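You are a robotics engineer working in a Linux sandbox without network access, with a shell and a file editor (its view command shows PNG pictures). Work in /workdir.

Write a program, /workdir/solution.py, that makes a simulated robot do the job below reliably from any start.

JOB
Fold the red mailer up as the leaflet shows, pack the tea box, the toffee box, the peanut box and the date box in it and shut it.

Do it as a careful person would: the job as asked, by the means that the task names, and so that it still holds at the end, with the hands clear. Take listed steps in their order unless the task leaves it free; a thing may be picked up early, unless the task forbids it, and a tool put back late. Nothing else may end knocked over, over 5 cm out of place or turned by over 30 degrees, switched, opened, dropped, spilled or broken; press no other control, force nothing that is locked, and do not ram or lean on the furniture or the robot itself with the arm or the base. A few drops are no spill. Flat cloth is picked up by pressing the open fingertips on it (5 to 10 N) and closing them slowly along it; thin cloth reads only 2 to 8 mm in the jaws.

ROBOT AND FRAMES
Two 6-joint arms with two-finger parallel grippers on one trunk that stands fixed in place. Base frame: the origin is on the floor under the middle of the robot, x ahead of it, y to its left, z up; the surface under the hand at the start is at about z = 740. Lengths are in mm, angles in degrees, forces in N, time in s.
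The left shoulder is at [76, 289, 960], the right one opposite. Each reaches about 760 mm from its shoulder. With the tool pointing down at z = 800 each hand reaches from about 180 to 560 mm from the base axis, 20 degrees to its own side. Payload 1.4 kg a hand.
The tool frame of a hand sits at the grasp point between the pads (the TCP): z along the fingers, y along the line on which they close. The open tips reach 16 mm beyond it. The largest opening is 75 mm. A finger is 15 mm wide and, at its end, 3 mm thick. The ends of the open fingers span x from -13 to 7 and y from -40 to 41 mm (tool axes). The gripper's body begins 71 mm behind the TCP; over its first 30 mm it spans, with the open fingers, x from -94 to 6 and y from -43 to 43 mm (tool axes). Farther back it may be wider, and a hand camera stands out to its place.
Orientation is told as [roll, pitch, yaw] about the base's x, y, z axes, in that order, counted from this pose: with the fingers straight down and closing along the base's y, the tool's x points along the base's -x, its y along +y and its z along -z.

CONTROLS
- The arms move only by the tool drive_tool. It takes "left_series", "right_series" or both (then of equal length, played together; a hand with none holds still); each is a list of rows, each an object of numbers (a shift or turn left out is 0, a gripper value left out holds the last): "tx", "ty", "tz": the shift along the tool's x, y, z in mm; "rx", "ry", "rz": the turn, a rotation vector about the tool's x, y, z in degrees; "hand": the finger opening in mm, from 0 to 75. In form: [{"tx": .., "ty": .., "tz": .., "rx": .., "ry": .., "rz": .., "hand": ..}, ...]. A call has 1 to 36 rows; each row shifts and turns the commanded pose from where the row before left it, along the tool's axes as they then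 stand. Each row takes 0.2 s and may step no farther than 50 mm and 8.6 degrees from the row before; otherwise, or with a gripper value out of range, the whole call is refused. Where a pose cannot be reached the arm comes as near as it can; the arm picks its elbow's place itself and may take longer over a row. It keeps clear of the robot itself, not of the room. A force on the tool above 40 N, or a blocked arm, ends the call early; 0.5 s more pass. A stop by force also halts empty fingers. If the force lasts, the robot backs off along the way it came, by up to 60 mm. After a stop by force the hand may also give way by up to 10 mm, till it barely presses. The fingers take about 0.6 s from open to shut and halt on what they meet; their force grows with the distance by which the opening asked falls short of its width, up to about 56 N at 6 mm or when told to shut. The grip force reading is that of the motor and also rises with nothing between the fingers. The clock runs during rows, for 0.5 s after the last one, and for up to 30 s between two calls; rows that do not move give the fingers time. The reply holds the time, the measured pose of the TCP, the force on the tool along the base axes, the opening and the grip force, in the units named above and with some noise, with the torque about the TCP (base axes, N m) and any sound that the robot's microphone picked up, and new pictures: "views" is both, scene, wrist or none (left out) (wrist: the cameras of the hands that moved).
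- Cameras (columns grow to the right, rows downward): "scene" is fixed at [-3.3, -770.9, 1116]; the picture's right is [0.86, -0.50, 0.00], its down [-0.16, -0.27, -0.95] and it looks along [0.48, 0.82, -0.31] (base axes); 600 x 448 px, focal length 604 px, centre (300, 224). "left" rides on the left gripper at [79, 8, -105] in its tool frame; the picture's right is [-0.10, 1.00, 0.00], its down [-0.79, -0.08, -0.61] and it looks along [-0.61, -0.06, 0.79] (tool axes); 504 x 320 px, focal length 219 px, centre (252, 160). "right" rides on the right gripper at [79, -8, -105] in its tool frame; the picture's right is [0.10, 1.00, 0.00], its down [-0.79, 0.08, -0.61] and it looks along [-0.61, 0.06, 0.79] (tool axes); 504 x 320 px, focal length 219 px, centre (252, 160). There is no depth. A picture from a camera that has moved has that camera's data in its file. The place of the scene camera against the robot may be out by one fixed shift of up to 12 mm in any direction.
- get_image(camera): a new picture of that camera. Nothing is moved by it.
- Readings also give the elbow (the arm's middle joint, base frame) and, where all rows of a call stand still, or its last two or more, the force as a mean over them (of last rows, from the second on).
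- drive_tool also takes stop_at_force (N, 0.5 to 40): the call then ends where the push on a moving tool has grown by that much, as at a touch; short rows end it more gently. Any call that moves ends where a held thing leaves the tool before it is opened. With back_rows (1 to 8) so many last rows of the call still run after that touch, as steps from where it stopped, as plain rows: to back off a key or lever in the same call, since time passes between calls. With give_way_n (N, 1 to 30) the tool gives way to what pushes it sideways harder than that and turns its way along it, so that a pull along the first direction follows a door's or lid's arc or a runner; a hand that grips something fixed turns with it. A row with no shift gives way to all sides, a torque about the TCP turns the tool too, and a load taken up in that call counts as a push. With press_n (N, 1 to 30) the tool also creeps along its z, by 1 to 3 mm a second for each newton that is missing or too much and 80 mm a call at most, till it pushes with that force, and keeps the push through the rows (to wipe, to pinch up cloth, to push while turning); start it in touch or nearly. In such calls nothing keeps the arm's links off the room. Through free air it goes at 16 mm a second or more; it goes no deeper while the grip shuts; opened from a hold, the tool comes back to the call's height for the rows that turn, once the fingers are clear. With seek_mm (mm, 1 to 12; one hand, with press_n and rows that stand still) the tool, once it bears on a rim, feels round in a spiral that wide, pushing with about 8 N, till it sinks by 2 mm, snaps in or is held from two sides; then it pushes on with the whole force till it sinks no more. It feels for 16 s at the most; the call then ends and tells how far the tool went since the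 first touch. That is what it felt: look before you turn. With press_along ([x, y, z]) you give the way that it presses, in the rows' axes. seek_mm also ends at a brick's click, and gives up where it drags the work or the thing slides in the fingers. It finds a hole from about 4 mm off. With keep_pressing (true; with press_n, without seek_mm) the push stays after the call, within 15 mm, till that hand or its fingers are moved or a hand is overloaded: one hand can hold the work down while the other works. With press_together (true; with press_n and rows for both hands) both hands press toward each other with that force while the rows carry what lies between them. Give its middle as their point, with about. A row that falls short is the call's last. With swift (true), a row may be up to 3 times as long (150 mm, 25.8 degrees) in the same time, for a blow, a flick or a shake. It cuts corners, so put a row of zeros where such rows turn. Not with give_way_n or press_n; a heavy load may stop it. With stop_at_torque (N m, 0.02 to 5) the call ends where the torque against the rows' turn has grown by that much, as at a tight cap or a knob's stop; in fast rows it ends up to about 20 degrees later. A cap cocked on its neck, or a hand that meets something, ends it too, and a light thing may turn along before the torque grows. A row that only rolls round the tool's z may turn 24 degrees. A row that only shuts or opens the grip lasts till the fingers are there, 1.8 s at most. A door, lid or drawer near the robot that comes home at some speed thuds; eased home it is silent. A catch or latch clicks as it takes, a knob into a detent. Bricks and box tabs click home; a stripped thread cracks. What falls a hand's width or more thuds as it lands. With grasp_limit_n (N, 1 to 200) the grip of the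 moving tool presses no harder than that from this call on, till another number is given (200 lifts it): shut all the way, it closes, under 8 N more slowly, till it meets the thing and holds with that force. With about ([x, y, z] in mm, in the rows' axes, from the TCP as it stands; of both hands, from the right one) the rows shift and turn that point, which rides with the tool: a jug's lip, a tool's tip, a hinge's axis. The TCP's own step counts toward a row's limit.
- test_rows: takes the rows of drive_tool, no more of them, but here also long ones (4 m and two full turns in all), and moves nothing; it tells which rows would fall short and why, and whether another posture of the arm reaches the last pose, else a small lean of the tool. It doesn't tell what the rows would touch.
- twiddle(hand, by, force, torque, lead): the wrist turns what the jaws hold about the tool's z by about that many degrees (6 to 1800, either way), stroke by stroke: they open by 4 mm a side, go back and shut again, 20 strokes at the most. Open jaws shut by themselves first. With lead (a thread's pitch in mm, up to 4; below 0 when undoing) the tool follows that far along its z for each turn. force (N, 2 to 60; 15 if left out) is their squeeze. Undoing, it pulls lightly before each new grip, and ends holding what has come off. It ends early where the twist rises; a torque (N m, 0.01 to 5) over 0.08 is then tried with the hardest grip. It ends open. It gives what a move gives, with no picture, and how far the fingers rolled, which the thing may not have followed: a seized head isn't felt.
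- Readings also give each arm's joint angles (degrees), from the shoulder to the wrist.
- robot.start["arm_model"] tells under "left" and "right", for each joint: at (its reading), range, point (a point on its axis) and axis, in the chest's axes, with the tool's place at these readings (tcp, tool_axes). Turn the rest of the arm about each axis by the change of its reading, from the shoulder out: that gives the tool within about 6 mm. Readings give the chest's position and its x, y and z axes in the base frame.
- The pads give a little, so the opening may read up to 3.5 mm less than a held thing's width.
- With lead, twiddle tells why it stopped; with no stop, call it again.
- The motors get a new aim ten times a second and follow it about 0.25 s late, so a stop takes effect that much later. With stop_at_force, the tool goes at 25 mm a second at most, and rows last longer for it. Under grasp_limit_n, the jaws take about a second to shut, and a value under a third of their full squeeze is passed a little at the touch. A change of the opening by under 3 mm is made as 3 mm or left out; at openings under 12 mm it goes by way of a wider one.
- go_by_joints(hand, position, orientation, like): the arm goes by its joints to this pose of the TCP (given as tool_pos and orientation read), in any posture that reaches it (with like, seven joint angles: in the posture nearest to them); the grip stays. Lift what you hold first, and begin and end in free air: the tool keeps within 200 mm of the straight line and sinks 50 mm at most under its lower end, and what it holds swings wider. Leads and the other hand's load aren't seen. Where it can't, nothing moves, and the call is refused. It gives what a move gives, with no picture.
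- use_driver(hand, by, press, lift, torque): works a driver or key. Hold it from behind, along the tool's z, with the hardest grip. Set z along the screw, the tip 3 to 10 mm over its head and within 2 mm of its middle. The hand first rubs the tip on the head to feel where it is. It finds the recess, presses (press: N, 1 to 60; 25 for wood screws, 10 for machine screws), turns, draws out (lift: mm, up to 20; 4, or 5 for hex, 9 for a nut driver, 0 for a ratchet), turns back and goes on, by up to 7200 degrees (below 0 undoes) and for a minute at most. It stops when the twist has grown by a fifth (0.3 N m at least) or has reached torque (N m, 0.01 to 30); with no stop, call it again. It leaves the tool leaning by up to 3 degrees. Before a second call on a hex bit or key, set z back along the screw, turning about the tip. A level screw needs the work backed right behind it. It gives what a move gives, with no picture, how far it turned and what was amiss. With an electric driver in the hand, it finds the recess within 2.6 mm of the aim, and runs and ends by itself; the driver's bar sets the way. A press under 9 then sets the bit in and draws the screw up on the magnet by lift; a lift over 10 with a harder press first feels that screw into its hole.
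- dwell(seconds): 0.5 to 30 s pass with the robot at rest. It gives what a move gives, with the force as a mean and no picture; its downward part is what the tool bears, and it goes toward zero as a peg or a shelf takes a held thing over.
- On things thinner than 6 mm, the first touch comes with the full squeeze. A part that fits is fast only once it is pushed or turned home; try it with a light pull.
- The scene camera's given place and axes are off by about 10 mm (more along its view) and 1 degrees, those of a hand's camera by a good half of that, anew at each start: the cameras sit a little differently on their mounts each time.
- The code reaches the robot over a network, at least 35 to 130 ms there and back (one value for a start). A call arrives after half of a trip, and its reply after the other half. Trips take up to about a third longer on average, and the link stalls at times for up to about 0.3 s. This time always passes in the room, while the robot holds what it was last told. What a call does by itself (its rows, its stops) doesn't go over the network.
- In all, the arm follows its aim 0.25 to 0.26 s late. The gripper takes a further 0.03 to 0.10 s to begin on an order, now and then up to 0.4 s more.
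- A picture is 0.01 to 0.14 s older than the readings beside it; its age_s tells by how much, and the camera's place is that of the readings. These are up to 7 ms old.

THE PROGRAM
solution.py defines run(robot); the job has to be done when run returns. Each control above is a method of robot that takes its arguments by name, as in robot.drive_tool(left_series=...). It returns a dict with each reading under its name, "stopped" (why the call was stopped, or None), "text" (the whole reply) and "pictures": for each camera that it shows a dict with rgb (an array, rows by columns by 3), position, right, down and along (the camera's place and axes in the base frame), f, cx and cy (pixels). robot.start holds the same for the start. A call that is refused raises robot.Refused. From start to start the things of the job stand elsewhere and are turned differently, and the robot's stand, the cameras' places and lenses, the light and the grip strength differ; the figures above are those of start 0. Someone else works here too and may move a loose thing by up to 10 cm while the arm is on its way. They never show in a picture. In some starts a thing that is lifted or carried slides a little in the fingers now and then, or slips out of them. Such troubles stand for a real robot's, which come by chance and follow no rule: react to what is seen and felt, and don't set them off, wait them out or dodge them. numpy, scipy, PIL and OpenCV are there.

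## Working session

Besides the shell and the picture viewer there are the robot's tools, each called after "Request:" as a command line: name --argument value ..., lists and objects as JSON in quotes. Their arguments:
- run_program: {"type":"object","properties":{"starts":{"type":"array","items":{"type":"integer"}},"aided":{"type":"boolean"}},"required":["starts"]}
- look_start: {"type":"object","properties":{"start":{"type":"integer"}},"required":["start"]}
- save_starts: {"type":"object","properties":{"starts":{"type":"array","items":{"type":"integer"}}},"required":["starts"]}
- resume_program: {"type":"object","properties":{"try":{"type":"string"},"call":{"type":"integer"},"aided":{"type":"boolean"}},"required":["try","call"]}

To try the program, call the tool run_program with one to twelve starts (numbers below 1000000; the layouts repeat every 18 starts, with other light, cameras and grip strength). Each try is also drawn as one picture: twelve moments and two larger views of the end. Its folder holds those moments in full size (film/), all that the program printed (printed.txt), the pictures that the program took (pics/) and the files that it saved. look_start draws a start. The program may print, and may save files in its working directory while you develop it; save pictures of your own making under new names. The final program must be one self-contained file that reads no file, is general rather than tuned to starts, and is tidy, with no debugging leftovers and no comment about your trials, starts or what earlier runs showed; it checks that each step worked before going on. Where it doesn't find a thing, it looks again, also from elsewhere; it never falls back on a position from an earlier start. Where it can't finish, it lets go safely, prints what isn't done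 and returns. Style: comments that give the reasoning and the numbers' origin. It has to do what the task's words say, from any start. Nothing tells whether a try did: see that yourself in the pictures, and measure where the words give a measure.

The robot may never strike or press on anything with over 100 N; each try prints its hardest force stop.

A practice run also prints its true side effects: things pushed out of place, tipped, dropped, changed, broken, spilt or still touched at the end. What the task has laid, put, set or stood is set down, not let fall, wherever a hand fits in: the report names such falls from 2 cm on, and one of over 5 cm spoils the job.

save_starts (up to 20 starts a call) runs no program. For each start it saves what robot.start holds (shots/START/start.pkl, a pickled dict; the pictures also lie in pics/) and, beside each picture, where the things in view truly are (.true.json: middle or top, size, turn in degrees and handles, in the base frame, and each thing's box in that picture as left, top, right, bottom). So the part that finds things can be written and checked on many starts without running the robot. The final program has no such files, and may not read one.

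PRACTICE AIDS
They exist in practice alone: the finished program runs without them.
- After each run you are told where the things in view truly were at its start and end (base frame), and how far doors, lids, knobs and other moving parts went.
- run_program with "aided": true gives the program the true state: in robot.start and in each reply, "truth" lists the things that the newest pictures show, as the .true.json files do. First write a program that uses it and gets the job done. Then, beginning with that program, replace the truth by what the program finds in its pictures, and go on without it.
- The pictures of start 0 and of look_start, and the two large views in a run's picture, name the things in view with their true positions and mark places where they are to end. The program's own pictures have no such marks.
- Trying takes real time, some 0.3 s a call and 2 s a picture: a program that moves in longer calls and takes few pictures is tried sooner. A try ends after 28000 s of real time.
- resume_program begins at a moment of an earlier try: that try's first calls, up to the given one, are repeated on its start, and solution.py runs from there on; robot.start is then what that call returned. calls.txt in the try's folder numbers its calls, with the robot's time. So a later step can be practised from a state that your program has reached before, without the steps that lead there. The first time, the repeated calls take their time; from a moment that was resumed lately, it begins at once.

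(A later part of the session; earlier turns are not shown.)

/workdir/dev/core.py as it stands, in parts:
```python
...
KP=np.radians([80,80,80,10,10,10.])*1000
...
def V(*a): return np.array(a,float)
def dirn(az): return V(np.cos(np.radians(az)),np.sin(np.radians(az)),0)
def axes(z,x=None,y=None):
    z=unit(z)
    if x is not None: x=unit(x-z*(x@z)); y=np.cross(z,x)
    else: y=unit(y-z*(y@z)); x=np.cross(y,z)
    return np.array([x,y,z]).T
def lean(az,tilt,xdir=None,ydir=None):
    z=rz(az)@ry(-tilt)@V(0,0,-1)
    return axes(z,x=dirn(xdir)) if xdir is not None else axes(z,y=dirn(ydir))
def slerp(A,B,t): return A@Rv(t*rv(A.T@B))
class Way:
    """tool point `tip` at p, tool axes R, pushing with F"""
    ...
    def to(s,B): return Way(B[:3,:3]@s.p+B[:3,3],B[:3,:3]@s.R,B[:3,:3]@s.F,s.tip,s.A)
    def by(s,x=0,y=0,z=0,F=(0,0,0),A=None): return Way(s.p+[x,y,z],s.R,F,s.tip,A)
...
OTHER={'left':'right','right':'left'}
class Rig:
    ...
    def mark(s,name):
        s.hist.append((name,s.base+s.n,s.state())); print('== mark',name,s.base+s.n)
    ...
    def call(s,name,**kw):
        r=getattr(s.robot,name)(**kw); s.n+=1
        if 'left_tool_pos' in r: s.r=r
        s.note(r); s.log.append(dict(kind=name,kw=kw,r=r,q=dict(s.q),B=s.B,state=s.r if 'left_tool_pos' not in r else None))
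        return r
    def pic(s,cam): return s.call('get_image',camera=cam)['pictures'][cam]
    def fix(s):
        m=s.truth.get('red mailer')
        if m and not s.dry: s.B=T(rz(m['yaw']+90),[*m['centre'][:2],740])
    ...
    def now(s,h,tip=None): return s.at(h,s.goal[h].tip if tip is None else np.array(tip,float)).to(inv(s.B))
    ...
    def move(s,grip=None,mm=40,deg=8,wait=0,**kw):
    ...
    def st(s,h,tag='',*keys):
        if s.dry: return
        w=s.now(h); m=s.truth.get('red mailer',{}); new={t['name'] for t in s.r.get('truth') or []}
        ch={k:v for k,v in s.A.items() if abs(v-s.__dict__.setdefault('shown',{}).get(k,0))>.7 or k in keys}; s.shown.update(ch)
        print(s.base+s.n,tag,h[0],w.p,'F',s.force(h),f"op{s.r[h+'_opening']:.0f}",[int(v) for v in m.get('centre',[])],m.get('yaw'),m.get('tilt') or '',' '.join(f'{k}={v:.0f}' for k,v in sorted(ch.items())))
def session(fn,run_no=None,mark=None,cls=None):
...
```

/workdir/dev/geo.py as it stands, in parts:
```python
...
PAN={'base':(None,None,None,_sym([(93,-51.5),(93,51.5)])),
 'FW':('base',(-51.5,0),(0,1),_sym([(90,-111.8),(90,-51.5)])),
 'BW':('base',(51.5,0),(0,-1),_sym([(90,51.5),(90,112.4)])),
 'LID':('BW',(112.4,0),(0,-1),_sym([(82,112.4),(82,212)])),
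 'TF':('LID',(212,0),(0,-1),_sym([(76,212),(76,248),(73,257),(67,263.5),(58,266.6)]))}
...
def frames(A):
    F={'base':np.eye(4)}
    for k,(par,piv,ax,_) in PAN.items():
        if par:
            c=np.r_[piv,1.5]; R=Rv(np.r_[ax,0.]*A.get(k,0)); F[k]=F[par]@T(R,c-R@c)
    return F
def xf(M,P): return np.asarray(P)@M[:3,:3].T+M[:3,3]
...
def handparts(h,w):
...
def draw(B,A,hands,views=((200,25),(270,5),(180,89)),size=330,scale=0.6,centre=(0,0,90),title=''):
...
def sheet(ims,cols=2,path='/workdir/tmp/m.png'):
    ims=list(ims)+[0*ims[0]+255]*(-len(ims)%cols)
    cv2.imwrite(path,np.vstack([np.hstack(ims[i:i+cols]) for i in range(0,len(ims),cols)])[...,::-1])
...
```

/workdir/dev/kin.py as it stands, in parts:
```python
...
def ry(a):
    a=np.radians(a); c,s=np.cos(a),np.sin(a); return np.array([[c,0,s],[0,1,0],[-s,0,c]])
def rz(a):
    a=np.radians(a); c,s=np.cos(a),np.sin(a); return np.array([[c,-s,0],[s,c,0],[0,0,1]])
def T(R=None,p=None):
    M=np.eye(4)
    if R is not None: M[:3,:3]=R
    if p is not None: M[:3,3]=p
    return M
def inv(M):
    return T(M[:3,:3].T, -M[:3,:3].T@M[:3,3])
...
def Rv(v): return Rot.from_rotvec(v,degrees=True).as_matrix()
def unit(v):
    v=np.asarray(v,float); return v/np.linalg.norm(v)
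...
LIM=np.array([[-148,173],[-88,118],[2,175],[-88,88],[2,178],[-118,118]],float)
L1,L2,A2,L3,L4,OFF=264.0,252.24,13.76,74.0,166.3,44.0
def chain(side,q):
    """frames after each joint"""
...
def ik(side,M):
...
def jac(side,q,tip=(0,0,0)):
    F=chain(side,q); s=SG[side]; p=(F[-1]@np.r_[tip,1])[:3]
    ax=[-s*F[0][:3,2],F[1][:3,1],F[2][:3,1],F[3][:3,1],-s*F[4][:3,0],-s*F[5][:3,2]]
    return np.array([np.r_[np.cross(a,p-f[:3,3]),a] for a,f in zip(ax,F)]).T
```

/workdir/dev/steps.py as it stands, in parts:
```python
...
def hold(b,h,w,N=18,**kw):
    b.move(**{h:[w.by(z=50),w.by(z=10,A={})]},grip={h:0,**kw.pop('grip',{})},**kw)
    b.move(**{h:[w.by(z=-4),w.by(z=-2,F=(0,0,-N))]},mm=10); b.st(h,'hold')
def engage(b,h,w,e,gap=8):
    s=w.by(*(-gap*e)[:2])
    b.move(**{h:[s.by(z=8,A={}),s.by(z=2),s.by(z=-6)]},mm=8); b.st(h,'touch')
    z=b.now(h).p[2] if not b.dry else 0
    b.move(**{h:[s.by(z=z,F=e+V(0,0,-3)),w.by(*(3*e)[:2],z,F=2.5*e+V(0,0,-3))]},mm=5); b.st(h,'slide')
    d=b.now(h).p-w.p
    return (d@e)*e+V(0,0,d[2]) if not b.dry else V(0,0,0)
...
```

```bash
cd /workdir; ./o
```

```text
4 hold l [ 7.  27.8  1. ] F [  0.2  -0.6 -18.2] op0 [411, 7, 741] -90.0  
5 touch r [-121.3  -16.1   -4.4] F [ 0.6  1.  -1.7] op30 [411, 7, 741] -90.0  
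6 slide r [-110.2  -17.4   -4.3] F [ 3.   1.1 -4.1] op30 [411, 7, 741] -90.0  
7 pre r [-108.4  -16.9   -3.7] F [ 4.8  0.6 -2.6] op30 [411, 7, 741] -90.0  
8 first r [-67.4 -10.6  45.9] F [ 2.4  1.9 -3.5] op30 [415, 6, 741] -88.0  
9 set r [-119.   -14.9    6.3] F [-0.3 -0.6  0.8] op30 [415, 6, 741] -88.0  
10 again r [-103.5  -12.6   -0.6] F [ 2.6 -0.9  1.6] op30 [415, 6, 741] -88.0  
11 15 r [-72.4  -0.3  30.6] F [ 1.3  0.4 -2. ] op30 [415, 6, 741] -88.0  FW=1
12 35 r [-68.   -6.7  39. ] F [ 0.3  0.4 -0.6] op30 [415, 6, 741] -88.0  
13 60 r [-53.4 -14.5  48.2] F [ 0.1 -0.  -0.5] op30 [415, 6, 741] -88.0  
14 90 r [-31.  -39.3  51.1] F [ 0.2  0.2 -0.8] op30 [415, 6, 741] -88.0  
15 122 r [-14.1 -63.5  38.3] F [-0.6 -0.7  1.3] op30 [415, 6, 741] -88.0  
16 145 r [ -9.4 -67.1  21.3] F [-0.4 -0.5  1. ] op30 [415, 6, 741] -88.0  
17 down r [ -1.1 -72.8  18.3] F [-0.1 -0.   0.3] op30 [415, 6, 741] -88.0  
18 held r [ -1.3 -72.7  18.2] F [-0.3 -0.3  0.8] op30 [415, 6, 741] -88.0  
20 free r [-63.3 -52.4 102. ] F [-0.1  0.1  0.2] op30 [415, 6, 741] -88.0  
21 free l [ 9.  74.4 73.7] F [ 0.  -0.1 -0.2] op0 [415, 6, 742] -88.0  BW=0 FW=1
== mark front 21
== mark end 21
```

```bash
cd /workdir; cat > solution.py <<'EOF'
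import sys; sys.path.insert(0,'/workdir/dev')
from steps import *
def f(b):
    H=Way((8,15,3),lean(-112,40,xdir=90-22))
    e=dirn(0); op=30
    R=ry(-12)@lean(90,35,xdir=-90)
    tip=V(7,-np.sign(R[:,1]@e)*op/2,16); y=-15
    w=Way((-111.8,y,0),R,tip=tip)
    hold(b,'left',H,right=w.by(-8,0,30),grip={'right':op})
    for N,top,wait in ((5,12,8),(5,24,8)):
        d=engage(b,'right',w,e)
        b.move(right=[w.by(*d,F=V(N,0,-2))],mm=6); b.st('right','pre','FW')
        def at(a,r,N,Ft=1.5):
            G=ry(a); return Way(d+V(-51.5,0,1.5)+G@V(-r,y,-1.5),R,G@V(N,0,Ft*min(1,a/18)),tip,{'FW':min(a,140)})
        for a in range(4,top+1,4):
            b.move(right=[at(a,60.3,N,2.5)],mm=6); b.st('right',a,'FW')
        b.call('dwell',seconds=wait); b.st('right','held','FW')
        b.move(right=[at(top/2,60.3,N),at(5,60.3,0,0),at(5,70,0,0)],mm=20); b.st('right','set','FW')
run=session(f,23,'canon')
EOF
./dry | tail -2
```

```text
# {'FW': 5} [-121.4  -15.     6.1] l.f+0-base:-5
dry time 43
```

Request:
resume_program --try "023_start17" --call 2 --aided true

```text
start 17: the program ran to its end; ended at 50 s after 21 calls; force stops 0; side effects: favour is still touched; picture: runs/027_start17/film.png
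truly, at the start (base frame, mm): red mailer middle [432.0, 25.0, 741.0], turned -90.0 degrees; tea box middle [442.0, 459.0, 749.0], turned -10.0 degrees; red mailer inside top [436.0, 25.0, 743.0], turned -90.0 degrees; toffee box middle [561.0, 333.0, 749.0], turned 17.0 degrees; peanut box middle [483.0, -364.0, 749.0], turned -113.0 degrees; date box middle [665.0, -302.0, 749.0], turned 169.0 degrees; red mailer left front ear middle [352.0, 137.0, 741.0], turned to -0.0 degrees (shut 90.0, open 0.0); red mailer front wall middle [351.0, 25.0, 741.0], turned to 0.0 degrees (shut 90.0, open 0.0); red mailer left outer wall middle [433.0, 149.0, 741.0], turned to -0.0 degrees (shut 90.0, open 0.0); red mailer left wall top middle [433.0, 182.0, 741.0], turned to -0.0 degrees (shut 90.0, open 0.0); red mailer left inner wall middle [433.0, 215.0, 741.0], turned to -0.0 degrees (shut 90.0, open 0.0); red mailer left back ear middle [513.0, 137.0, 741.0], turned to 0.0 degrees (shut 90.0, open 0.0); red mailer right front ear middle [351.0, -88.0, 741.0], turned to -0.0 degrees (shut 90.0, open 0.0); red mailer back wall middle [514.0, 24.0, 741.0], turned to -0.0 degrees (shut 90.0, open 0.0); red mailer right outer wall middle [432.0, -99.0, 741.0], turned to -0.0 degrees (shut 90.0, open 0.0); red mailer left lid wing middle [595.0, 128.0, 741.0], turned to 0.0 degrees (shut 90.0, open 0.0)
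truly, at the end (base frame, mm): red mailer middle [414.0, 7.0, 741.0], turned -88.0 degrees; tea box middle [442.0, 459.0, 749.0], turned -10.0 degrees; red mailer inside top [418.0, 7.0, 743.0], turned -88.0 degrees; toffee box middle [561.0, 333.0, 749.0], turned 17.0 degrees; peanut box middle [483.0, -364.0, 749.0], turned -113.0 degrees; date box middle [665.0, -302.0, 749.0], turned 169.0 degrees; red mailer front wall middle [333.0, 4.0, 743.0], turned to 3.0 degrees (shut 90.0, open 0.0); red mailer back wall middle [496.0, 9.0, 742.0], turned to 0.0 degrees (shut 90.0, open 0.0); red mailer right front ear middle [337.0, -108.0, 743.0], turned to 0.0 degrees (shut 90.0, open 0.0); red mailer left outer wall middle [411.0, 131.0, 742.0], turned to 0.0 degrees (shut 90.0, open 0.0); red mailer left back ear middle [491.0, 121.0, 742.0], turned to 0.0 degrees (shut 90.0, open 0.0); red mailer left front ear middle [330.0, 117.0, 743.0], turned to 0.1 degrees (shut 90.0, open 0.0); red mailer left wall top middle [410.0, 164.0, 742.0], turned to 0.0 degrees (shut 90.0, open 0.0); red mailer right outer wall middle [418.0, -117.0, 742.0], turned to 0.0 degrees (shut 90.0, open 0.0); red mailer lid middle [577.0, 11.0, 742.0], turned to -0.0 degrees (shut 90.0, open 0.0); red mailer right back ear middle [498.0, -104.0, 742.0], turned to 0.0 degrees (shut 90.0, open 0.0)
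truly, parts that move: red mailer left front ear turns from 90 (shut) to 0 (open) degrees: -0 at the start, -0 to 0.1 on the way, 0.1 at the end; red mailer front wall turns from 90 (shut) to 0 (open) degrees: 0 at the start, 0 to 15.9 on the way, 3 at the end; red mailer left outer wall turns from 90 (shut) to 0 (open) degrees: -0 at the start, -0 to -0 on the way, 0 at the end; red mailer left wall top turns from 90 (shut) to 0 (open) degrees: -0 at the start, -0 to -0 on the way, 0 at the end; red mailer left inner wall turns from 90 (shut) to 0 (open) degrees: -0 at the start, -0 to -0 on the way, -0 at the end; red mailer left back ear turns from 90 (shut) to 0 (open) degrees: 0 at the start, 0 to 0 on the way, 0 at the end; red mailer right front ear turns from 90 (shut) to 0 (open) degrees: -0 at the start, -0 to -0 on the way, 0 at the end; red mailer back wall turns from 90 (shut) to 0 (open) degrees: -0 at the start, -0 to -0 on the way, 0 at the end
```

```bash
cd /workdir; ./o
```

```text
4 hold l [ 6.6 17.7  0.8] F [  0.1  -0.4 -17.9] op0 [411, 7, 741] -90.0  
5 touch r [-121.7  -16.3   -4.1] F [ 0.5  0.9 -1.3] op30 [411, 7, 741] -90.0  
6 slide r [-110.2  -18.8   -4.8] F [ 2.7  0.9 -3.5] op30 [411, 7, 741] -90.0  
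7 pre r [-108.7  -18.4   -3.5] F [ 5.3  1.7 -4.2] op30 [411, 7, 741] -90.0  FW=-0
8 4 r [-108.1  -18.2   -1.8] F [ 4.8  0.7 -0.7] op30 [411, 7, 741] -90.0  FW=1
9 8 r [-107.6  -18.1    2.4] F [ 4.7  0.5 -0.1] op30 [411, 7, 741] -90.0  FW=5
10 12 r [-107.5  -18.1    5.6] F [ 4.6 -0.   1.6] op30 [411, 7, 741] -90.0  FW=8
11 held r [-107.5  -18.3    5.4] F [4.7 0.1 1.3] op30 [411, 7, 741] -90.0  FW=8
12 set r [-120.6  -16.8    0.6] F [ 0.2  0.5 -0.8] op30 [411, 7, 741] -90.0  FW=1
13 touch r [-120.5  -15.7   -4.4] F [ 0.4  0.8 -1.5] op29 [411, 7, 741] -90.0  FW=-0
14 slide r [-110.   -17.8   -4.7] F [ 2.3  0.1 -1.9] op30 [411, 7, 741] -90.0  
15 pre r [-108.3  -17.    -3.3] F [ 5.2  1.2 -3.2] op30 [411, 7, 741] -90.0  FW=-0
16 4 r [-107.7  -16.6   -1.4] F [4.7 0.2 0.3] op30 [411, 7, 741] -90.0  FW=1
17 8 r [-107.8  -16.9    1.7] F [4.7 0.2 1.2] op30 [411, 7, 741] -90.0  FW=4
18 12 r [-107.2  -16.8    6.3] F [ 4.4 -0.4  2.6] op30 [411, 7, 741] -90.0  FW=8
19 16 r [-106.4  -16.7    9.6] F [ 4.5 -0.7  3.3] op30 [411, 7, 741] -90.0  FW=12
20 20 r [-103.8  -18.5   12.4] F [ 4.2 -0.7  3.6] op30 [413, 7, 741] -89.0  FW=14
21 24 r [-102.   -19.7   14.5] F [ 3.7 -1.2  4.4] op30 [414, 7, 741] -88.0  FW=16
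22 held r [-102.   -19.7   14.5] F [ 3.7 -1.2  4.4] op30 [414, 7, 741] -88.0  FW=16
23 set r [-120.6  -16.    -0.1] F [-0.1 -0.2  1.3] op30 [414, 7, 741] -88.0  FW=3
== mark end 23
```

```bash
cd /workdir; cat > solution.py <<'EOF'
import sys; sys.path.insert(0,'/workdir/dev')
from steps import *
def f(b):
    H=Way((-25,8,3),lean(-105,40,xdir=90-15))
    e=dirn(0); op=30
    R=ry(-12)@lean(90,35,xdir=-90)
    tip=V(7,-np.sign(R[:,1]@e)*op/2,16); y=-8
    w=Way((-111.8,y,0),R,tip=tip)
    hold(b,'left',H,N=22,right=w.by(-8,0,30),grip={'right':op})
    N=8
    d=engage(b,'right',w,e)
    b.move(right=[w.by(*d,F=V(N,0,-2))],left=H.by(z=-2,F=(-4,0,-22)),mm=6); b.st('right','pre','FW')
    def at(a,r,N,Ft=1.5):
        G=ry(a); return Way(d+V(-51.5,0,1.5)+G@V(-r,y,-1),R,G@V(N,0,Ft*min(1,a/12)),tip,{'FW':min(a,140)})
    for a in range(10,61,10):
        b.move(right=[at(a-5,60.3,N,3.5),at(a,60.3,N,3.5)],left=H.by(z=-2,F=(-4-a/20,0,-22)),mm=6); b.st('right',a,'FW')
    b.call('dwell',seconds=2); b.st('right','held','FW')
    b.move(right=[at(45,60.3,6),at(30,60.3,3,0),at(25,75,0,0)],left=H.by(z=-2,F=(0,0,-22)),mm=20); b.st('right','set','FW')
run=session(f,23,'canon')
EOF
./dry | tail -12
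```

```text
# {'FW': 25} [-106.6   -8.    26.1] l.f+0-base:-5 r.f+0-FW:0 ARMS body-f-4:2
# {'FW': 30} [-104.2   -8.    30.8] l.f+0-base:-5 r.f+0-FW:0 ARMS body-f-3:-1
# {'FW': 35} [-101.5   -8.    35.3] l.f+0-base:-5 r.f+0-FW:0 ARMS body-f-3:-4
# {'FW': 40} [-98.3  -8.   39.5] l.f+0-base:-5 r.f+0-FW:-0 ARMS body-f-2:-6
# {'FW': 45} [-94.8  -8.   43.4] l.f+0-base:-5 r.f+0-FW:-0 ARMS body-f-2:-10
# {'FW': 50} [-91.  -8.  47.] l.f+0-base:-5 r.f+0-FW:-0 ARMS body-f-2:-10
# {'FW': 55} [-86.9  -8.   50.3] l.f+0-base:-5 r.f+0-FW:0 ARMS body-f-1:-10
# {'FW': 60} [-82.5  -8.   53.2] l.f+0-base:-5 r.f+0-FW:-0 ARMS body-f-1:-13
# {'FW': 45} [-94.8  -8.   43.4] l.f+0-base:-5 r.f+0-FW:-0 ARMS body-f-2:-10
# {'FW': 30} [-104.2   -8.    30.8] l.f+0-base:-5 r.f+0-FW:0 ARMS body-f-3:-1
# {'FW': 25} [-119.9   -8.    32.3] l.f+0-base:-5 ARMS body-f-4:14
dry time 22
```

Request:
resume_program --try "023_start17" --call 2 --aided true

```text
start 17: the program ran to its end; ended at 30 s after 13 calls; force stops 0; side effects: favour is still touched; picture: runs/028_start17/film.png
truly, at the start (base frame, mm): red mailer middle [432.0, 25.0, 741.0], turned -90.0 degrees; tea box middle [442.0, 459.0, 749.0], turned -10.0 degrees; red mailer inside top [436.0, 25.0, 743.0], turned -90.0 degrees; toffee box middle [561.0, 333.0, 749.0], turned 17.0 degrees; peanut box middle [483.0, -364.0, 749.0], turned -113.0 degrees; date box middle [665.0, -302.0, 749.0], turned 169.0 degrees; red mailer left front ear middle [352.0, 137.0, 741.0], turned to -0.0 degrees (shut 90.0, open 0.0); red mailer front wall middle [351.0, 25.0, 741.0], turned to 0.0 degrees (shut 90.0, open 0.0); red mailer left outer wall middle [433.0, 149.0, 741.0], turned to -0.0 degrees (shut 90.0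, open 0.0); red mailer left wall top middle [433.0, 182.0, 741.0], turned to -0.0 degrees (shut 90.0, open 0.0); red mailer left inner wall middle [433.0, 215.0, 741.0], turned to -0.0 degrees (shut 90.0, open 0.0); red mailer left back ear middle [513.0, 137.0, 741.0], turned to 0.0 degrees (shut 90.0, open 0.0); red mailer right front ear middle [351.0, -88.0, 741.0], turned to -0.0 degrees (shut 90.0, open 0.0); red mailer back wall middle [514.0, 24.0, 741.0], turned to -0.0 degrees (shut 90.0, open 0.0); red mailer right outer wall middle [432.0, -99.0, 741.0], turned to -0.0 degrees (shut 90.0, open 0.0); red mailer left lid wing middle [595.0, 128.0, 741.0], turned to 0.0 degrees (shut 90.0, open 0.0)
truly, at the end (base frame, mm): red mailer middle [411.0, 6.0, 741.0], turned -90.0 degrees; tea box middle [442.0, 459.0, 749.0], turned -10.0 degrees; red mailer inside top [415.0, 6.0, 743.0], turned -90.0 degrees; toffee box middle [561.0, 333.0, 749.0], turned 17.0 degrees; peanut box middle [483.0, -364.0, 749.0], turned -113.0 degrees; date box middle [665.0, -302.0, 749.0], turned 169.0 degrees; red mailer front wall middle [331.0, 6.0, 751.0], turned to 18.4 degrees (shut 90.0, open 0.0); red mailer back wall middle [493.0, 6.0, 741.0], turned to -0.0 degrees (shut 90.0, open 0.0); red mailer right front ear middle [332.0, -106.0, 751.0], turned to 0.0 degrees (shut 90.0, open 0.0); red mailer left outer wall middle [411.0, 130.0, 742.0], turned to 0.0 degrees (shut 90.0, open 0.0); red mailer left front ear middle [332.0, 119.0, 751.0], turned to 0.0 degrees (shut 90.0, open 0.0); red mailer left back ear middle [491.0, 119.0, 742.0], turned to 0.0 degrees (shut 90.0, open 0.0); red mailer left wall top middle [411.0, 164.0, 742.0], turned to -0.0 degrees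 (shut 90.0, open 0.0); red mailer right outer wall middle [411.0, -118.0, 742.0], turned to 0.0 degrees (shut 90.0, open 0.0); red mailer right back ear middle [491.0, -106.0, 742.0], turned to 0.0 degrees (shut 90.0, open 0.0); red mailer left inner wall middle [411.0, 197.0, 742.0], turned to -0.0 degrees (shut 90.0, open 0.0)
truly, parts that move: red mailer left front ear turns from 90 (shut) to 0 (open) degrees: -0 at the start, -0 to -0 on the way, 0 at the end; red mailer front wall turns from 90 (shut) to 0 (open) degrees: 0 at the start, 0 to 38.5 on the way, 18.4 at the end; red mailer left outer wall turns from 90 (shut) to 0 (open) degrees: -0 at the start, -0 to -0 on the way, 0 at the end; red mailer left wall top turns from 90 (shut) to 0 (open) degrees: -0 at the start, -0 to -0 on the way, -0 at the end; red mailer left inner wall turns from 90 (shut) to 0 (open) degrees: -0 at the start, -0 to -0 on the way, -0 at the end; red mailer left back ear turns from 90 (shut) to 0 (open) degrees: 0 at the start, 0 to 0 on the way, 0 at the end; red mailer right front ear turns from 90 (shut) to 0 (open) degrees: -0 at the start, -0 to -0 on the way, 0 at the end; red mailer back wall turns from 90 (shut) to 0 (open) degrees: -0 at the start, -0 to -0 on the way, -0 at the end
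```

```bash
cd /workdir; ./o
```

```text
4 hold l [-29.   13.   -0.7] F [  0.1  -0.4 -21.5] op0 [411, 6, 741] -90.0  
5 touch r [-120.7   -9.3   -4.8] F [ 0.2  0.5 -1. ] op30 [411, 6, 741] -90.0  
6 slide r [-109.9   -9.9   -4.6] F [ 2.4  0.1 -2.8] op30 [411, 6, 741] -90.0  
7 pre r [-106.9   -9.7   -3.4] F [ 7.6  0.5 -2.2] op30 [411, 6, 741] -90.0  FW=0
8 10 r [-105.8   -9.3    6.3] F [7.9 0.3 1.6] op30 [411, 6, 741] -90.0  FW=8
9 20 r [-104.    -9.6   14.2] F [ 7.2 -1.4  3.8] op30 [411, 6, 741] -90.0  FW=16
10 30 r [-101.5   -9.6   21.8] F [ 7. -2.  4.] op30 [411, 6, 741] -90.0  FW=24
11 40 r [-97.9 -10.   29.5] F [ 7.4 -1.6  1.2] op30 [411, 6, 741] -90.0  FW=32
12 50 r [-95.1 -10.8  34.1] F [ 6.5 -3.   3. ] op30 [411, 6, 741] -90.0  FW=37
13 60 r [-95.2 -13.3  34.7] F [ 5.9 -4.2  5.2] op29 [411, 6, 741] -90.0  FW=38
14 held r [-95.1 -13.2  34.9] F [ 5.8 -4.3  5.2] op29 [411, 6, 741] -90.0  FW=38
15 set r [-122.7   -8.8   25.6] F [ 0.7 -0.1 -0.5] op30 [411, 6, 741] -90.0  FW=18
== mark end 15
```

```bash
cd /workdir; cat > dev/plan.py <<'EOF'
"""fast clearance of hands to panels / each other / room, and a small optimiser"""
import numpy as np, functools, cv2
from core import *
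import geo
from scipy.spatial import ConvexHull
def _edges(P,step=9):
    H=ConvexHull(P); E=set()
    for i,(sx,nb) in enumerate(zip(H.simplices,H.neighbors)):
        for k in range(3):
            if abs(H.equations[i,:3]@H.equations[nb[k],:3])<.999: E.add(tuple(sorted(np.delete(sx,k))))
    return np.unique(np.vstack([np.linspace(P[a],P[b],int(np.linalg.norm(P[a]-P[b])/step)+2) for a,b in E]).round(1),axis=0)
def _planes(P): return np.unique(ConvexHull(P).equations.round(3),axis=0)
class Solid:
    def __init__(s,parts,step=12):
        s.names=list(parts); pl=[_planes(P) for P in parts.values()]; s.cut=np.cumsum([0]+[len(p) for p in pl])[:-1]; s.pl=np.vstack(pl).astype('f4')
        pts=[_edges(P,step) for P in parts.values()]; s.pts=np.vstack(pts); s.own=np.repeat(np.arange(len(pts)),[len(p) for p in pts])
    def sd(s,X): return np.maximum.reduceat(X.astype('f4')@s.pl[:,:3].T+s.pl[:,3],s.cut,axis=1)
@functools.lru_cache(None)
def hand(h,w): return Solid(geo.handparts(h,w))
def _grid(poly,step=7):
    out=[np.linspace(a,b,int(np.linalg.norm(a-b)/3)+2) for a,b in zip(poly,np.roll(poly,1,0))]
    g=np.mgrid[-270:270:step*2,-230:230:step*2].reshape(2,-1).T
    out.append(np.array([p for p in g if cv2.pointPolygonTest(poly.astype('f4'),tuple(map(float,p)),False)>0]).reshape(-1,2))
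    P=np.vstack(out); return np.c_[P,np.full(len(P),1.5)]
PP={k:_grid(v[3]) for k,v in geo.PAN.items()}; PN=list(PP); POWN=np.repeat(np.arange(len(PP)),[len(p) for p in PP.values()])
@functools.lru_cache(4096)
def _card(items):
    F=geo.frames(dict(items)); return np.vstack([geo.xf(F[k],PP[k]) for k in PP])
def card(A): return _card(tuple(sorted(A.items())))
def arm(h,M):
    F=chain(h,ik(h,M)[0]); L=lambda f,a,b,n:geo.xf(f,np.linspace(a,b,n))
    return np.vstack([L(F[4],(0,0,-10),(0,0,30),2),L(F[3],(-35,0,74),(35,0,74),4),L(F[3],(0,-15,0),(0,15,0),2),L(F[2],(-55,0,20),(-60,0,245),8)]),36
POSES=[T(rz(a),[410+x,y,740]) for x,y,a in ((0,0,0),(15,15,6),(-15,15,-6),(15,-15,-6),(-15,-15,6))]
def clear(A,hands,touch={},poses=POSES):
    """hands: {h:(Way,opening)}; touch: {h:panels that the fingertips may touch}"""
    c={}; C=card(A); B=poses[0]; W={}; AR={}
    for h,(w,op) in hands.items():
        S=hand(h,int(round(op/3)*3)); M=w.M; X=geo.xf(inv(M),C); k=(np.abs(X[:,1])<100)&(np.abs(X[:,0])<140)&(X[:,2]<50)
        if k.any():
            D=S.sd(X[k])-1.5; own=POWN[k]
            for p in np.unique(own):
                d=D[own==p].min(0)
                if PN[p] in touch.get(h,()):
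                    for i,n in enumerate(S.names):
                        if n[0]=='f': d[i]+=12 if n[-1]=='0' else 5
                c[f'{h[0]}.{S.names[d.argmin()]}-{PN[p]}']=d.min()
        W[h]=P=geo.xf(M,S.pts); isf=np.array([n[0]=='f' for n in S.names])[S.own]
        k=S.pts[:,2]<-9; c[h[0]+'.table']=(P[k,2]-np.where(isf[k],-3,12)).min()
        a,r=arm(h,B@M); AR[h]=a=geo.xf(inv(B),a)
        c[h[0]+'.arm-card']=np.sqrt(((a[:8,None]-C[None,::3])**2).sum(2).min())-r
        Pb=geo.xf(B,P); ab=geo.xf(B,a)
        c[h[0]+'.plat']=min(np.maximum(Pb[:,0]-140,Pb[:,2]-893).min(),np.maximum(ab[:,0]-140,ab[:,2]-893).min()-r)-25
        m=[]
        for Bp in poses:
            Wb=w.to(Bp); q,over=ik(h,Wb.M); cq=q+jac(h,q,w.tip)[:3].T@Wb.F/KP if w.F.any() else q
            mm=np.minimum(np.minimum(q,cq)-LIM[:,0],LIM[:,1]-np.maximum(q,cq)); mm[2]=min(q[2],cq[2])-A2-12; m.append(mm-over)
        m=np.min(m,0); c[f'{h[0]}.j{m.argmin()+1}']=(m.min()-4)*3
    if len(hands)==2:
        for h,(w,op) in hands.items():
            S=hand(h,int(round(op/3)*3)); o=OTHER[h]; Mi=inv(w.M)
            D=S.sd(geo.xf(Mi,W[o])).min(0); c[f'{h[0]}.{S.names[D.argmin()]}-hand']=D.min()-12
            c[f'{h[0]}.hand-arm']=S.sd(geo.xf(Mi,AR[o])).min()-36-15
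        c['arms']=np.sqrt(((AR['left'][:,None]-AR['right'][None])**2).sum(2).min())-72-20
    return c
def worst(states,n=5):
    c={}
    for i,st in enumerate(states):
        for k,v in clear(*st).items():
            if v<c.get(k,(99,))[0]: c[k]=(v,i)
    return sorted((round(float(v),1),k,i) for k,(v,i) in c.items())[:n]
def optimise(f,x0,sd,gens=14,pop=24,seed=0,pen=None,cap=25):
    names=list(x0); x=np.array([x0[k] for k in names],float); s=np.array([sd.get(k,0) if isinstance(sd,dict) else sd for k in names],float); rng=np.random.default_rng(seed)
    def sc(y):
        p=dict(zip(names,y)); c=worst(f(**p),10)
        return -np.log(sum(np.exp(-min(v,cap)/3) for v,_,_ in c))*3-(pen(**p) if pen else 0)
    best=(sc(x),x)
    for g in range(gens):
        Y=x+s*rng.normal(size=(pop,len(x))); v=np.array([sc(y) for y in Y]); o=np.argsort(-v)[:pop//4]
        if v[o[0]]>best[0]: best=(v[o[0]],Y[o[0]])
        s=.65*s+.35*np.sqrt(((Y[o]-x)**2).mean(0)); x=Y[o].mean(0)
    if sc(x)>best[0]: best=(sc(x),x)
    p={k:int(round(v)) for k,v in zip(names,best[1])}; print(p,worst(f(**p))); return p
def ori(tx,ty,xaz):
    """hand whose body lies tx deg toward +x and ty deg toward +y of its tip, camera side toward azimuth xaz"""
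    return axes(V(-np.tan(np.radians(tx)),-np.tan(np.radians(ty)),-1),x=dirn(xaz))
def show(states,idx=None,**kw):
    geo.sheet([geo.draw(POSES[0],st[0],{h:(w.M,op) for h,(w,op) in st[1].items()},title=str(i),size=260,scale=.55,**kw) for i,st in enumerate(states) if idx is None or i in idx])
EOF
cat > tmp/s2.py <<'EOF'
import sys,time; sys.path.insert(0,'/workdir/dev')
from plan import *
def fw(hx,hy,tx,ty,xa,py,py2,pl,pt,op=24):
    H=Way((hx,hy,3),ori(tx,ty,xa),F=(0,0,-22))
    R=ry(-pt)@lean(90,pl,xdir=-90); tip=V(7,-np.sign(R[0,1])*op/2,16)
    S=[]
    for a,r,bw in ((0,60.3,86),(40,60.3,86),(90,46,86),(140,46,86)):
        w=Way(V(-51.5,0,1.5)+ry(a)@V(-r,py if a<60 else py2,-1.5),R,tip=tip)
        S.append(({'FW':a,'BW':bw},{'left':(H,0),'right':(w,op)},{'left':('base','LOW'),'right':('FW',)}))
    return S
t=time.time()
for xa in (90,180,-100):
  optimise(fw,dict(hx=5,hy=50,tx=-5,ty=40,xa=xa,py=20,py2=-30,pl=30,pt=12),dict(hx=6,hy=20,tx=8,ty=8,xa=20,py=20,py2=20,pl=8),gens=12,
    pen=lambda hx,hy,py,py2,**k:max(0,hx-5)*.5+max(0,abs(hy-py)-35)*.3+max(0,abs(hy-py2)-90)*.3+max(0,hy-80))
print(time.time()-t)
EOF
python3 tmp/s2.py
```

```text
{'hx': -1, 'hy': 42, 'tx': 1, 'ty': 43, 'xa': 99, 'py': 22, 'py2': -43, 'pl': 43, 'pt': 12} [(-7.1, 'r.hand-arm', 1), (-6.4, 'l.f-1-FW', 3), (-4.6, 'l.f-3-hand', 3), (-3.6, 'l.body-LID', 0), (1.4, 'l.body-LLW', 0)]
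{'hx': 3, 'hy': 77, 'tx': -2, 'ty': 52, 'xa': 181, 'py': 43, 'py2': -7, 'pl': 45, 'pt': 12} [(-5.4, 'l.f+3-LBE', 0), (-4.5, 'r.hand-arm', 1), (-2.7, 'l.body-LLW', 0), (2.5, 'l.f-1-LFE', 3), (2.9, 'r.table', 0)]
{'hx': -2, 'hy': 70, 'tx': 5, 'ty': 33, 'xa': -125, 'py': 37, 'py2': 2, 'pl': 43, 'pt': 12} [(-4.8, 'l.f-3-LBE', 0), (-3.9, 'l.f+2-LFE', 3), (-3.5, 'r.hand-arm', 2), (-0.9, 'l.table', 0), (-0.5, 'l.body-LLW', 0)]
15.68773102760315
```

```bash
cd /workdir; cat > tmp/s2.py <<'EOF'
import sys,time; sys.path.insert(0,'/workdir/dev')
from plan import *
def padtip(R,e,op): return V(7,-np.sign(R[:,1]@e)*op/2,16)
def fw1(hx,hy,tx,ty,xa,py,pl,op=30):
    H=Way((hx,hy,3),ori(tx,ty,xa),F=(-5,0,-22))
    R=ry(-12)@lean(90,pl,xdir=-90); tip=padtip(R,dirn(0),op)
    return [({'FW':a},{'left':(H,0),'right':(Way(V(-51.5,0,1.5)+ry(a)@V(-60.3,py,-1.5),R,tip=tip),op)},{'left':('base',),'right':('FW',)}) for a in (0,40)]
def fw2(hx,hy,tx,ty,xa,py,py2,pl,op=30):
    H=Way((hx,hy,3),ori(tx,ty,xa),F=(-3,0,-22))
    R=ry(-15)@lean(90,pl,xdir=-90); tip=padtip(R,dirn(0),op)
    return [({'FW':a},{'left':(H,0),'right':(Way(V(-51.5,0,1.5)+ry(a)@V(-r,py if a<60 else py2,-1.5)+V(.25,0,-1)*o,R,tip=tip),op)},{'left':('base',),'right':('FW',)}) for a,r,o in ((15,60,12),(50,60,12),(90,48,0),(140,48,0))]
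def bw1(hx,hy,tx,ty,xa,pl,pl2,pt2,op=50):
    H=Way((hx,hy,3),ori(tx,ty,xa),F=(0,0,-22)); e=dirn(160.4); k=dirn(70.4)
    R0_=Rv(k*6)@lean(70.4,pl,xdir=70.4+180); R90=ry(pt2)@lean(90,pl2,xdir=-90); tip=padtip(R0_,e,op)
    return [({'BW':a,'FW':86},{'left':(H,0),'right':(Way(V(51.5,0,1.5)+ry(-a)@V(r,-105,-1.5),slerp(R0_,R90,a/95),tip=tip),op)},{'left':('base',),'right':('RLW',)}) for a,r in ((0,144.5),(45,140),(95,128))]
for xa in (90,180):
  optimise(fw1,dict(hx=-15,hy=20,tx=5,ty=35,xa=xa,py=-10,pl=30),dict(hx=6,hy=10,tx=8,ty=8,xa=20,py=10,pl=8),gens=10,pen=lambda hx,hy,py,**k:max(0,hx+10)*.5+max(0,abs(hy-py)-30)*.4+max(0,abs(hy)-40))
  optimise(fw2,dict(hx=5,hy=30,tx=10,ty=35,xa=xa,py=-10,py2=-40,pl=30),dict(hx=6,hy=10,tx=8,ty=8,xa=20,py=10,py2=15,pl=8),gens=10,pen=lambda hx,hy,py,py2,**k:max(0,hx-8)*.7+max(0,abs(hy-py)-60)*.3+max(0,abs(hy-py2)-90)*.3+max(0,abs(hy)-50))
  optimise(bw1,dict(hx=10,hy=20,tx=-12,ty=20,xa=xa,pl=40,pl2=45,pt2=0),dict(hx=8,hy=20,tx=8,ty=10,xa=20,pl=3,pl2=5,pt2=5),gens=10,pen=lambda hx,hy,**k:max(0,hx-18)*.7+max(0,abs(hy)-40))
EOF
python3 tmp/s2.py
```

```text
{'hx': -12, 'hy': 0, 'tx': 17, 'ty': 31, 'xa': 99, 'py': -24, 'pl': 27} [(10.8, 'r.f+0-FW', 0), (14.8, 'l.f+0-base', 0), (22.5, 'l.table', 0), (24.0, 'r.table', 0), (24.7, 'r.f-0-base', 0)]
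{'hx': 7, 'hy': 38, 'tx': 19, 'ty': 35, 'xa': 139, 'py': -12, 'py2': -40, 'pl': 19} [(8.2, 'l.f-1-FW', 3), (9.0, 'r.hand-arm', 3), (11.2, 'r.f+0-FW', 0), (12.0, 'l.f+0-base', 0), (17.1, 'l.f+0-BW', 0)]
{'hx': -2, 'hy': 25, 'tx': -13, 'ty': 8, 'xa': 90, 'pl': 46, 'pl2': 45, 'pt2': 0} [(-1.2, 'r.j3', 0), (-0.4, 'r.table', 0), (4.7, 'r.f+0-LID', 0), (5.1, 'l.body-FW', 0), (9.1, 'r.f-0-RLW', 1)]
{'hx': -13, 'hy': 14, 'tx': 15, 'ty': 34, 'xa': 121, 'py': -5, 'pl': 25} [(10.8, 'r.f+0-FW', 0), (14.8, 'l.f+0-base', 0), (21.5, 'l.table', 0), (22.4, 'l.f-0-FW', 0), (24.4, 'r.table', 0)]
{'hx': 6, 'hy': 20, 'tx': 10, 'ty': 41, 'xa': 176, 'py': -39, 'py2': -57, 'pl': 45} [(6.8, 'r.f+1-FW', 0), (7.3, 'r.table', 0), (8.1, 'l.f-1-FW', 3), (10.5, 'l.f+0-base', 0), (13.8, 'l.f+1-BW', 0)]
{'hx': -6, 'hy': -1, 'tx': -29, 'ty': 8, 'xa': 182, 'pl': 46, 'pl2': 44, 'pt2': -2} [(-1.2, 'r.j3', 0), (-0.9, 'l.f+3-LID', 2), (-0.4, 'r.table', 0), (3.5, 'l.body-FW', 0), (4.7, 'r.f+0-LID', 0)]
```

```bash
cd /workdir; cp dev/steps.py tmp/steps_old.py; cat > dev/steps.py <<'EOF'
from core import *
def ori(tx,ty,xaz): return axes(V(-np.tan(np.radians(tx)),-np.tan(np.radians(ty)),-1),x=dirn(xaz))
def padtip(R,e,op): return V(7,-np.sign(R[:,1]@e)*op/2,16)
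Z=V(0,0,1)
class Hinge:
    def __init__(s,c,out,n=Z): s.c=np.array(c,float); s.o=np.array(out,float); s.n=np.array(n,float); s.k=np.cross(s.o,s.n)
    def G(s,a): return Rv(s.k*a)
    def pt(s,a,r,side=(0,0,0),off=1.5): return s.c+s.G(a)@(s.o*r-off*s.n)+side
    def F(s,a,N,Ft): return s.G(a)@(Ft*s.n-N*s.o)
FW=Hinge((-51.5,0,1.5),(-1,0,0)); BW=Hinge((51.5,0,1.5),(1,0,0))
def Y(y): return V(0,y,0)
def drag(b,x,y=0):
    c=V(55,0,3); R=lean(-40,25,ydir=50); w=Way(c,R); d=inv(b.B)@V(x,y,740,1)
    b.move(left=[w.by(z=40),w.by(z=5)],right=Way((-30,-200,130),lean(30,25,xdir=-120)),grip={'left':0})
    b.move(left=[w.by(F=(0,0,-2)),w.by(F=(0,0,-7)),w.by(d[0],d[1],F=V(0,0,-7)+3*unit([d[0],d[1],0])),w.by(d[0],d[1],F=(0,0,-1)),w.by(d[0],d[1],30)],mm=10)
    b.st('left','dragged')
    if b.dry: b.B=T(None,[x,y,740])
    b.fix()
def hold(b,h,w,N=22,up=50,**kw):
    b.move(**{h:[w.by(z=up,A={}),w.by(z=10,A={})]},grip={h:0,**kw.pop('grip',{})},**kw)
    b.move(**{h:[w.by(z=-4),w.by(z=-2,F=(0,0,-N))]},mm=10); b.st(h,'hold')
    return lambda x=0,y=0: w.by(z=-2,F=(x,y,-N))
def letgo(b,h,w,*up,**kw):
    b.move(**{h:[w.by(z=-2),w.by(z=5)]+[w.by(*u,A={}) for u in up]},mm=25,**kw)
def engage(b,h,w,e,gap=8):
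    s=w.by(*(-gap*e)[:2])
    b.move(**{h:[s.by(z=8,A={}),s.by(z=2),s.by(z=-6)]},mm=8); b.st(h,'touch')
    z=b.now(h).p[2] if not b.dry else 0
    b.move(**{h:[s.by(z=z,F=e+V(0,0,-3)),w.by(*(3*e)[:2],z,F=2.5*e+V(0,0,-3))]},mm=5); b.st(h,'slide')
    d=b.now(h).p-w.p
    return (d@e)*e+V(0,0,d[2]) if not b.dry else V(0,0,0)
def front_lift(b):
    H=Way((-12,10,3),ori(17,32,120)); e=dirn(0); op=30; y=-14
    R=ry(-12)@lean(90,27,xdir=-90); tip=padtip(R,e,op); w=Way((-111.8,y,0),R,tip=tip)
    push=hold(b,'left',H,right=w.by(-8,0,30),grip={'right':op})
    d=engage(b,'right',w,e)
    at=lambda a,N,Ft=3.5,r=60.3: Way(d+FW.pt(a,r,Y(y),1),R,FW.F(a,N,Ft*min(1,a/12)),tip,{'FW':a})
    b.move(right=[w.by(*d,F=V(8,0,-2))],left=push(-4),mm=6)
    b.move(right=[at(a,8) for a in range(5,46,8)],left=push(-5),mm=6,wait=8); b.st('right','up')
    b.move(right=[at(30,6),at(22,2,0),at(22,0,0,72)],left=push(),mm=20); b.st('right','set')
    letgo(b,'left',H,(0,10,20)); b.fix(); return d
def front_crease(b,d,a0):
    H=Way((7,36,3),ori(19,35,130)); e=dirn(0); op=30
    R=ry(-15)@lean(90,25,xdir=-90); tip=padtip(R,e,op)
    def at(a,N,Ft=3.5,r=None):
        r=r or np.interp(a,[60,85],[60.3,48]); under=np.interp(a,[60,85],[12,0])
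        return Way(d+FW.pt(a,r,Y(np.interp(a,[50,120],[-12,-42])))+V(.27,0,-1)*under,R,FW.F(a,N,Ft),tip,{'FW':min(a,140)})
    s=at(a0,0,0); s.p[2]=max(s.p[2],d[2]+2)
    push=hold(b,'left',H,up=20,right=s.by(-12),grip={'right':op})
    b.move(right=s.by(F=4*e),left=push(-2),mm=6); b.st('right','under')
    for seg in ((a0+10,40),(55,70),(85,100),(115,130)):
        b.move(right=[at(a,np.interp(a,[30,70],[5,1])) for a in seg],left=push(-4),mm=8); b.st('right',seg[-1])
    b.move(right=at(143,0,7),left=push(-4),mm=8); b.st('right','down')
    b.call('dwell',seconds=7); b.st('right','held'); b.pic('scene')
    w=at(72,0,0,48); w.p+=V(0,0,6)
    b.move(right=[at(120,0,2),at(100,0,1),w,w.by(-5,-20,50,A={})],left=push(),mm=25); b.st('right','free')
    letgo(b,'left',H,(10,30,50)); b.st('left','free','FW'); b.fix()
def back_lift(b):
    H=Way((2,20,3),ori(-13,10,90)); e=dirn(160.4); k=dirn(70.4); op=50
    R0_=Rv(k*6)@lean(70.4,42,xdir=250.4); R90=lean(90,45,xdir=-90)
    tip=padtip(R0_,e,op); E=V(196,-105,0); w=Way(E,R0_,tip=tip); toH=unit((H.p-E)*[1,1,0])
    b.move(left=H.by(z=70),right=Way((-20,-170,120),R90,tip=tip))
    push=hold(b,'left',H,right=w.by(*(-8*e)[:2],30),grip={'right':op})
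    d=engage(b,'right',w,e)
    def at(a,N=6,under=0,Ft=1.7):
        G=BW.G(a); r=np.interp(a,[25,70],[144.5,125]) if under else 144.5
        return Way(d+BW.pt(a,r,Y(-105))-Z*under*np.interp(a,[25,70],[1,0]),slerp(R0_,R90,np.clip((a-10)/85,0,1)),G@(N*toH+Z*Ft*min(1,a/10)),tip,{'BW':a})
    b.move(right=[w.by(*d,F=6*toH+V(0,0,-2))],left=push(*(-3*toH)[:2]),mm=6)
    b.move(right=[at(a) for a in (5,15,25,34)],mm=14,wait=8); b.st('right','first')
    b.move(right=[at(a) for a in (25,18)]+[at(14).by(),at(14).by(*(-12*e))],left=push(),mm=20); b.st('right','set')
    b.move(right=[w.by(*(d-12*e+3*Z)),w.by(*(d+3*Z),F=5*toH)],mm=10); b.st('right','again')
    for seg in ((10,25,35),(45,60),(75,90,100)):
        b.move(right=[at(a,np.interp(a,[25,70],[5,0]),14) for a in seg],mm=14); b.st('right',seg[-1])
    b.call('dwell',seconds=5)
    w=at(45,0,1,0)
    b.move(right=[at(80,0,1),at(60,0,1,0),w,w.by(0,-60,20,A={})],mm=25); b.st('right','free')
    letgo(b,'left',H,(-10,10,60),(-10,60,90)); b.st('left','free','BW','LID'); b.fix(); return d
EOF
cat > solution.py <<'EOF'
import sys; sys.path.insert(0,'/workdir/dev')
from steps import *
def f(b):
    d=front_lift(b); front_crease(b,d,b.A.get('FW',18)); b.mark('front')
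    if b.dry: b.A['FW']=85
    back_lift(b); b.mark('backlift')
run=session(f,23,'canon')
EOF
cat > /tmp/filt.py <<'EOF'
import sys,re
for l in sys.stdin:
    l=re.sub(r' [lr]\.f[+-]0-\w+:-?\d+','',l.rstrip())
    if l.startswith('#') and l.rstrip().endswith(']'): continue
    print(l)
EOF
cp /tmp/filt.py tmp/filt.py; ./dry | python3 tmp/filt.py
```

```text
# {} [ 203.5 -107.7    8. ] l.body-FW:4
# {'BW': 5} [ 195.6 -105.    12.6] l.body-FW:4
# {'BW': 15} [ 191.5 -105.    37.5] l.body-FW:4
# {'BW': 25} [ 183.1 -105.    61.2] l.body-FW:4
# {'BW': 34} [ 172.1 -105.    81.1] l.body-FW:4
# {'BW': 25} [ 183.1 -105.    61.2] l.body-FW:4
# {'BW': 18} [ 189.4 -105.    44.7] l.body-FW:4
# {'BW': 10} [ 194.1 -105.    11.1] l.body-FW:4
# {'BW': 25} [ 183.1 -105.    47.2] l.body-FW:4
# {'BW': 35} [ 167.2 -105.    69.8] l.body-FW:4
# {'BW': 45} [ 148.6 -105.    88.7] l.body-FW:4
# {'BW': 60} [ 117.5 -105.   109.6] l.body-FW:4
# {'BW': 75} [  85.3 -105.   121.9] l.body-FW:4
# {'BW': 90} [  53.  -105.   126.5] l.body-FW:4
# {'BW': 100} [  31.3 -105.   124.9] l.body-FW:4 l.j5m-TF:-10
# {'BW': 80} [  74.7 -105.   124.3] l.body-FW:4
# {'BW': 60} [ 117.5 -105.   112.5] l.body-FW:4
# {'BW': 45} [ 148.6 -105.    95.9] l.body-FW:4
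# {} [ 148.6 -165.   115.9] l.body-FW:4
dry time 80
```

```bash
cd /workdir; sed -i 's/H=Way((2,20,3),ori(-13,10,90))/H=Way((8,20,3),ori(-17,8,90))/; s/(75,90,100))/(75,86,97))/' dev/steps.py; ./dry | python3 tmp/filt.py | tail -8
```

```text
# {'BW': 75} [  85.3 -105.   121.9] l.body-FW:0
# {'BW': 86} [  61.7 -105.   126.1] l.body-FW:0
# {'BW': 97} [  37.8 -105.   125.8] l.body-FW:0
# {'BW': 80} [  74.7 -105.   124.3] l.body-FW:0
# {'BW': 60} [ 117.5 -105.   112.5] l.body-FW:0
# {'BW': 45} [ 148.6 -105.    95.9] l.body-FW:0
# {} [ 148.6 -165.   115.9] l.body-FW:0
dry time 81
```

Request:
resume_program --try "023_start17" --call 2 --aided true

```text
start 17: the program ran to its end; ended at 89 s after 35 calls; force stops 0; side effects: none; picture: runs/029_start17/film.png
truly, at the start (base frame, mm): red mailer middle [432.0, 25.0, 741.0], turned -90.0 degrees; tea box middle [442.0, 459.0, 749.0], turned -10.0 degrees; red mailer inside top [436.0, 25.0, 743.0], turned -90.0 degrees; toffee box middle [561.0, 333.0, 749.0], turned 17.0 degrees; peanut box middle [483.0, -364.0, 749.0], turned -113.0 degrees; date box middle [665.0, -302.0, 749.0], turned 169.0 degrees; red mailer left front ear middle [352.0, 137.0, 741.0], turned to -0.0 degrees (shut 90.0, open 0.0); red mailer front wall middle [351.0, 25.0, 741.0], turned to 0.0 degrees (shut 90.0, open 0.0); red mailer left outer wall middle [433.0, 149.0, 741.0], turned to -0.0 degrees (shut 90.0, open 0.0); red mailer left wall top middle [433.0, 182.0, 741.0], turned to -0.0 degrees (shut 90.0, open 0.0); red mailer left inner wall middle [433.0, 215.0, 741.0], turned to -0.0 degrees (shut 90.0, open 0.0); red mailer left back ear middle [513.0, 137.0, 741.0], turned to 0.0 degrees (shut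 90.0, open 0.0); red mailer right front ear middle [351.0, -88.0, 741.0], turned to -0.0 degrees (shut 90.0, open 0.0); red mailer back wall middle [514.0, 24.0, 741.0], turned to -0.0 degrees (shut 90.0, open 0.0); red mailer right outer wall middle [432.0, -99.0, 741.0], turned to -0.0 degrees (shut 90.0, open 0.0); red mailer left lid wing middle [595.0, 128.0, 741.0], turned to 0.0 degrees (shut 90.0, open 0.0)
truly, at the end (base frame, mm): red mailer middle [412.0, 7.0, 741.0], turned -90.0 degrees; tea box middle [442.0, 459.0, 749.0], turned -10.0 degrees; red mailer inside top [416.0, 7.0, 743.0], turned -90.0 degrees; toffee box middle [561.0, 333.0, 749.0], turned 17.0 degrees; peanut box middle [483.0, -364.0, 749.0], turned -113.0 degrees; date box middle [665.0, -302.0, 749.0], turned 169.0 degrees; red mailer right lid wing middle [539.0, -98.0, 823.0], turned to 1.4 degrees (shut 90.0, open 0.0); red mailer left front ear middle [355.0, 119.0, 770.0], turned to -1.1 degrees (shut 90.0, open 0.0); red mailer left outer wall middle [412.0, 131.0, 742.0], turned to 0.0 degrees (shut 90.0, open 0.0); red mailer left back ear middle [484.0, 119.0, 762.0], turned to 0.0 degrees (shut 90.0, open 0.0); red mailer front wall middle [355.0, 7.0, 771.0], turned to 80.2 degrees (shut 90.0, open 0.0); red mailer right back ear middle [483.0, -106.0, 762.0], turned to 0.0 degrees (shut 90.0, open 0.0); red mailer left wall top middle [412.0, 164.0, 742.0], turned to -0.0 degrees (shut 90.0, open 0.0); red mailer left lid wing middle [540.0, 110.0, 822.0], turned to 0.0 degrees (shut 90.0, open 0.0); red mailer back wall middle [485.0, 6.0, 764.0], turned to 46.2 degrees (shut 90.0, open 0.0); red mailer left inner wall middle [413.0, 197.0, 742.0], turned to -0.0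 degrees (shut 90.0, open 0.0)
truly, parts that move: red mailer left front ear turns from 90 (shut) to 0 (open) degrees: -0 at the start, -3.7 to -0 on the way, -1.1 at the end; red mailer front wall turns from 90 (shut) to 0 (open) degrees: 0 at the start, 0 to 136.5 on the way, 80.2 at the end; red mailer left outer wall turns from 90 (shut) to 0 (open) degrees: -0 at the start, -0 to 0.1 on the way, 0 at the end; red mailer left wall top turns from 90 (shut) to 0 (open) degrees: -0 at the start, -0 to -0 on the way, -0 at the end; red mailer left inner wall turns from 90 (shut) to 0 (open) degrees: -0 at the start, -0 to -0 on the way, -0 at the end; red mailer left back ear turns from 90 (shut) to 0 (open) degrees: 0 at the start, 0 to 0 on the way, 0 at the end; red mailer right front ear turns from 90 (shut) to 0 (open) degrees: -0 at the start, -3.7 to -0 on the way, -1.1 at the end; red mailer back wall turns from 90 (shut) to 0 (open) degrees: -0 at the start, -0.1 to 90.3 on the way, 46.2 at the end
```

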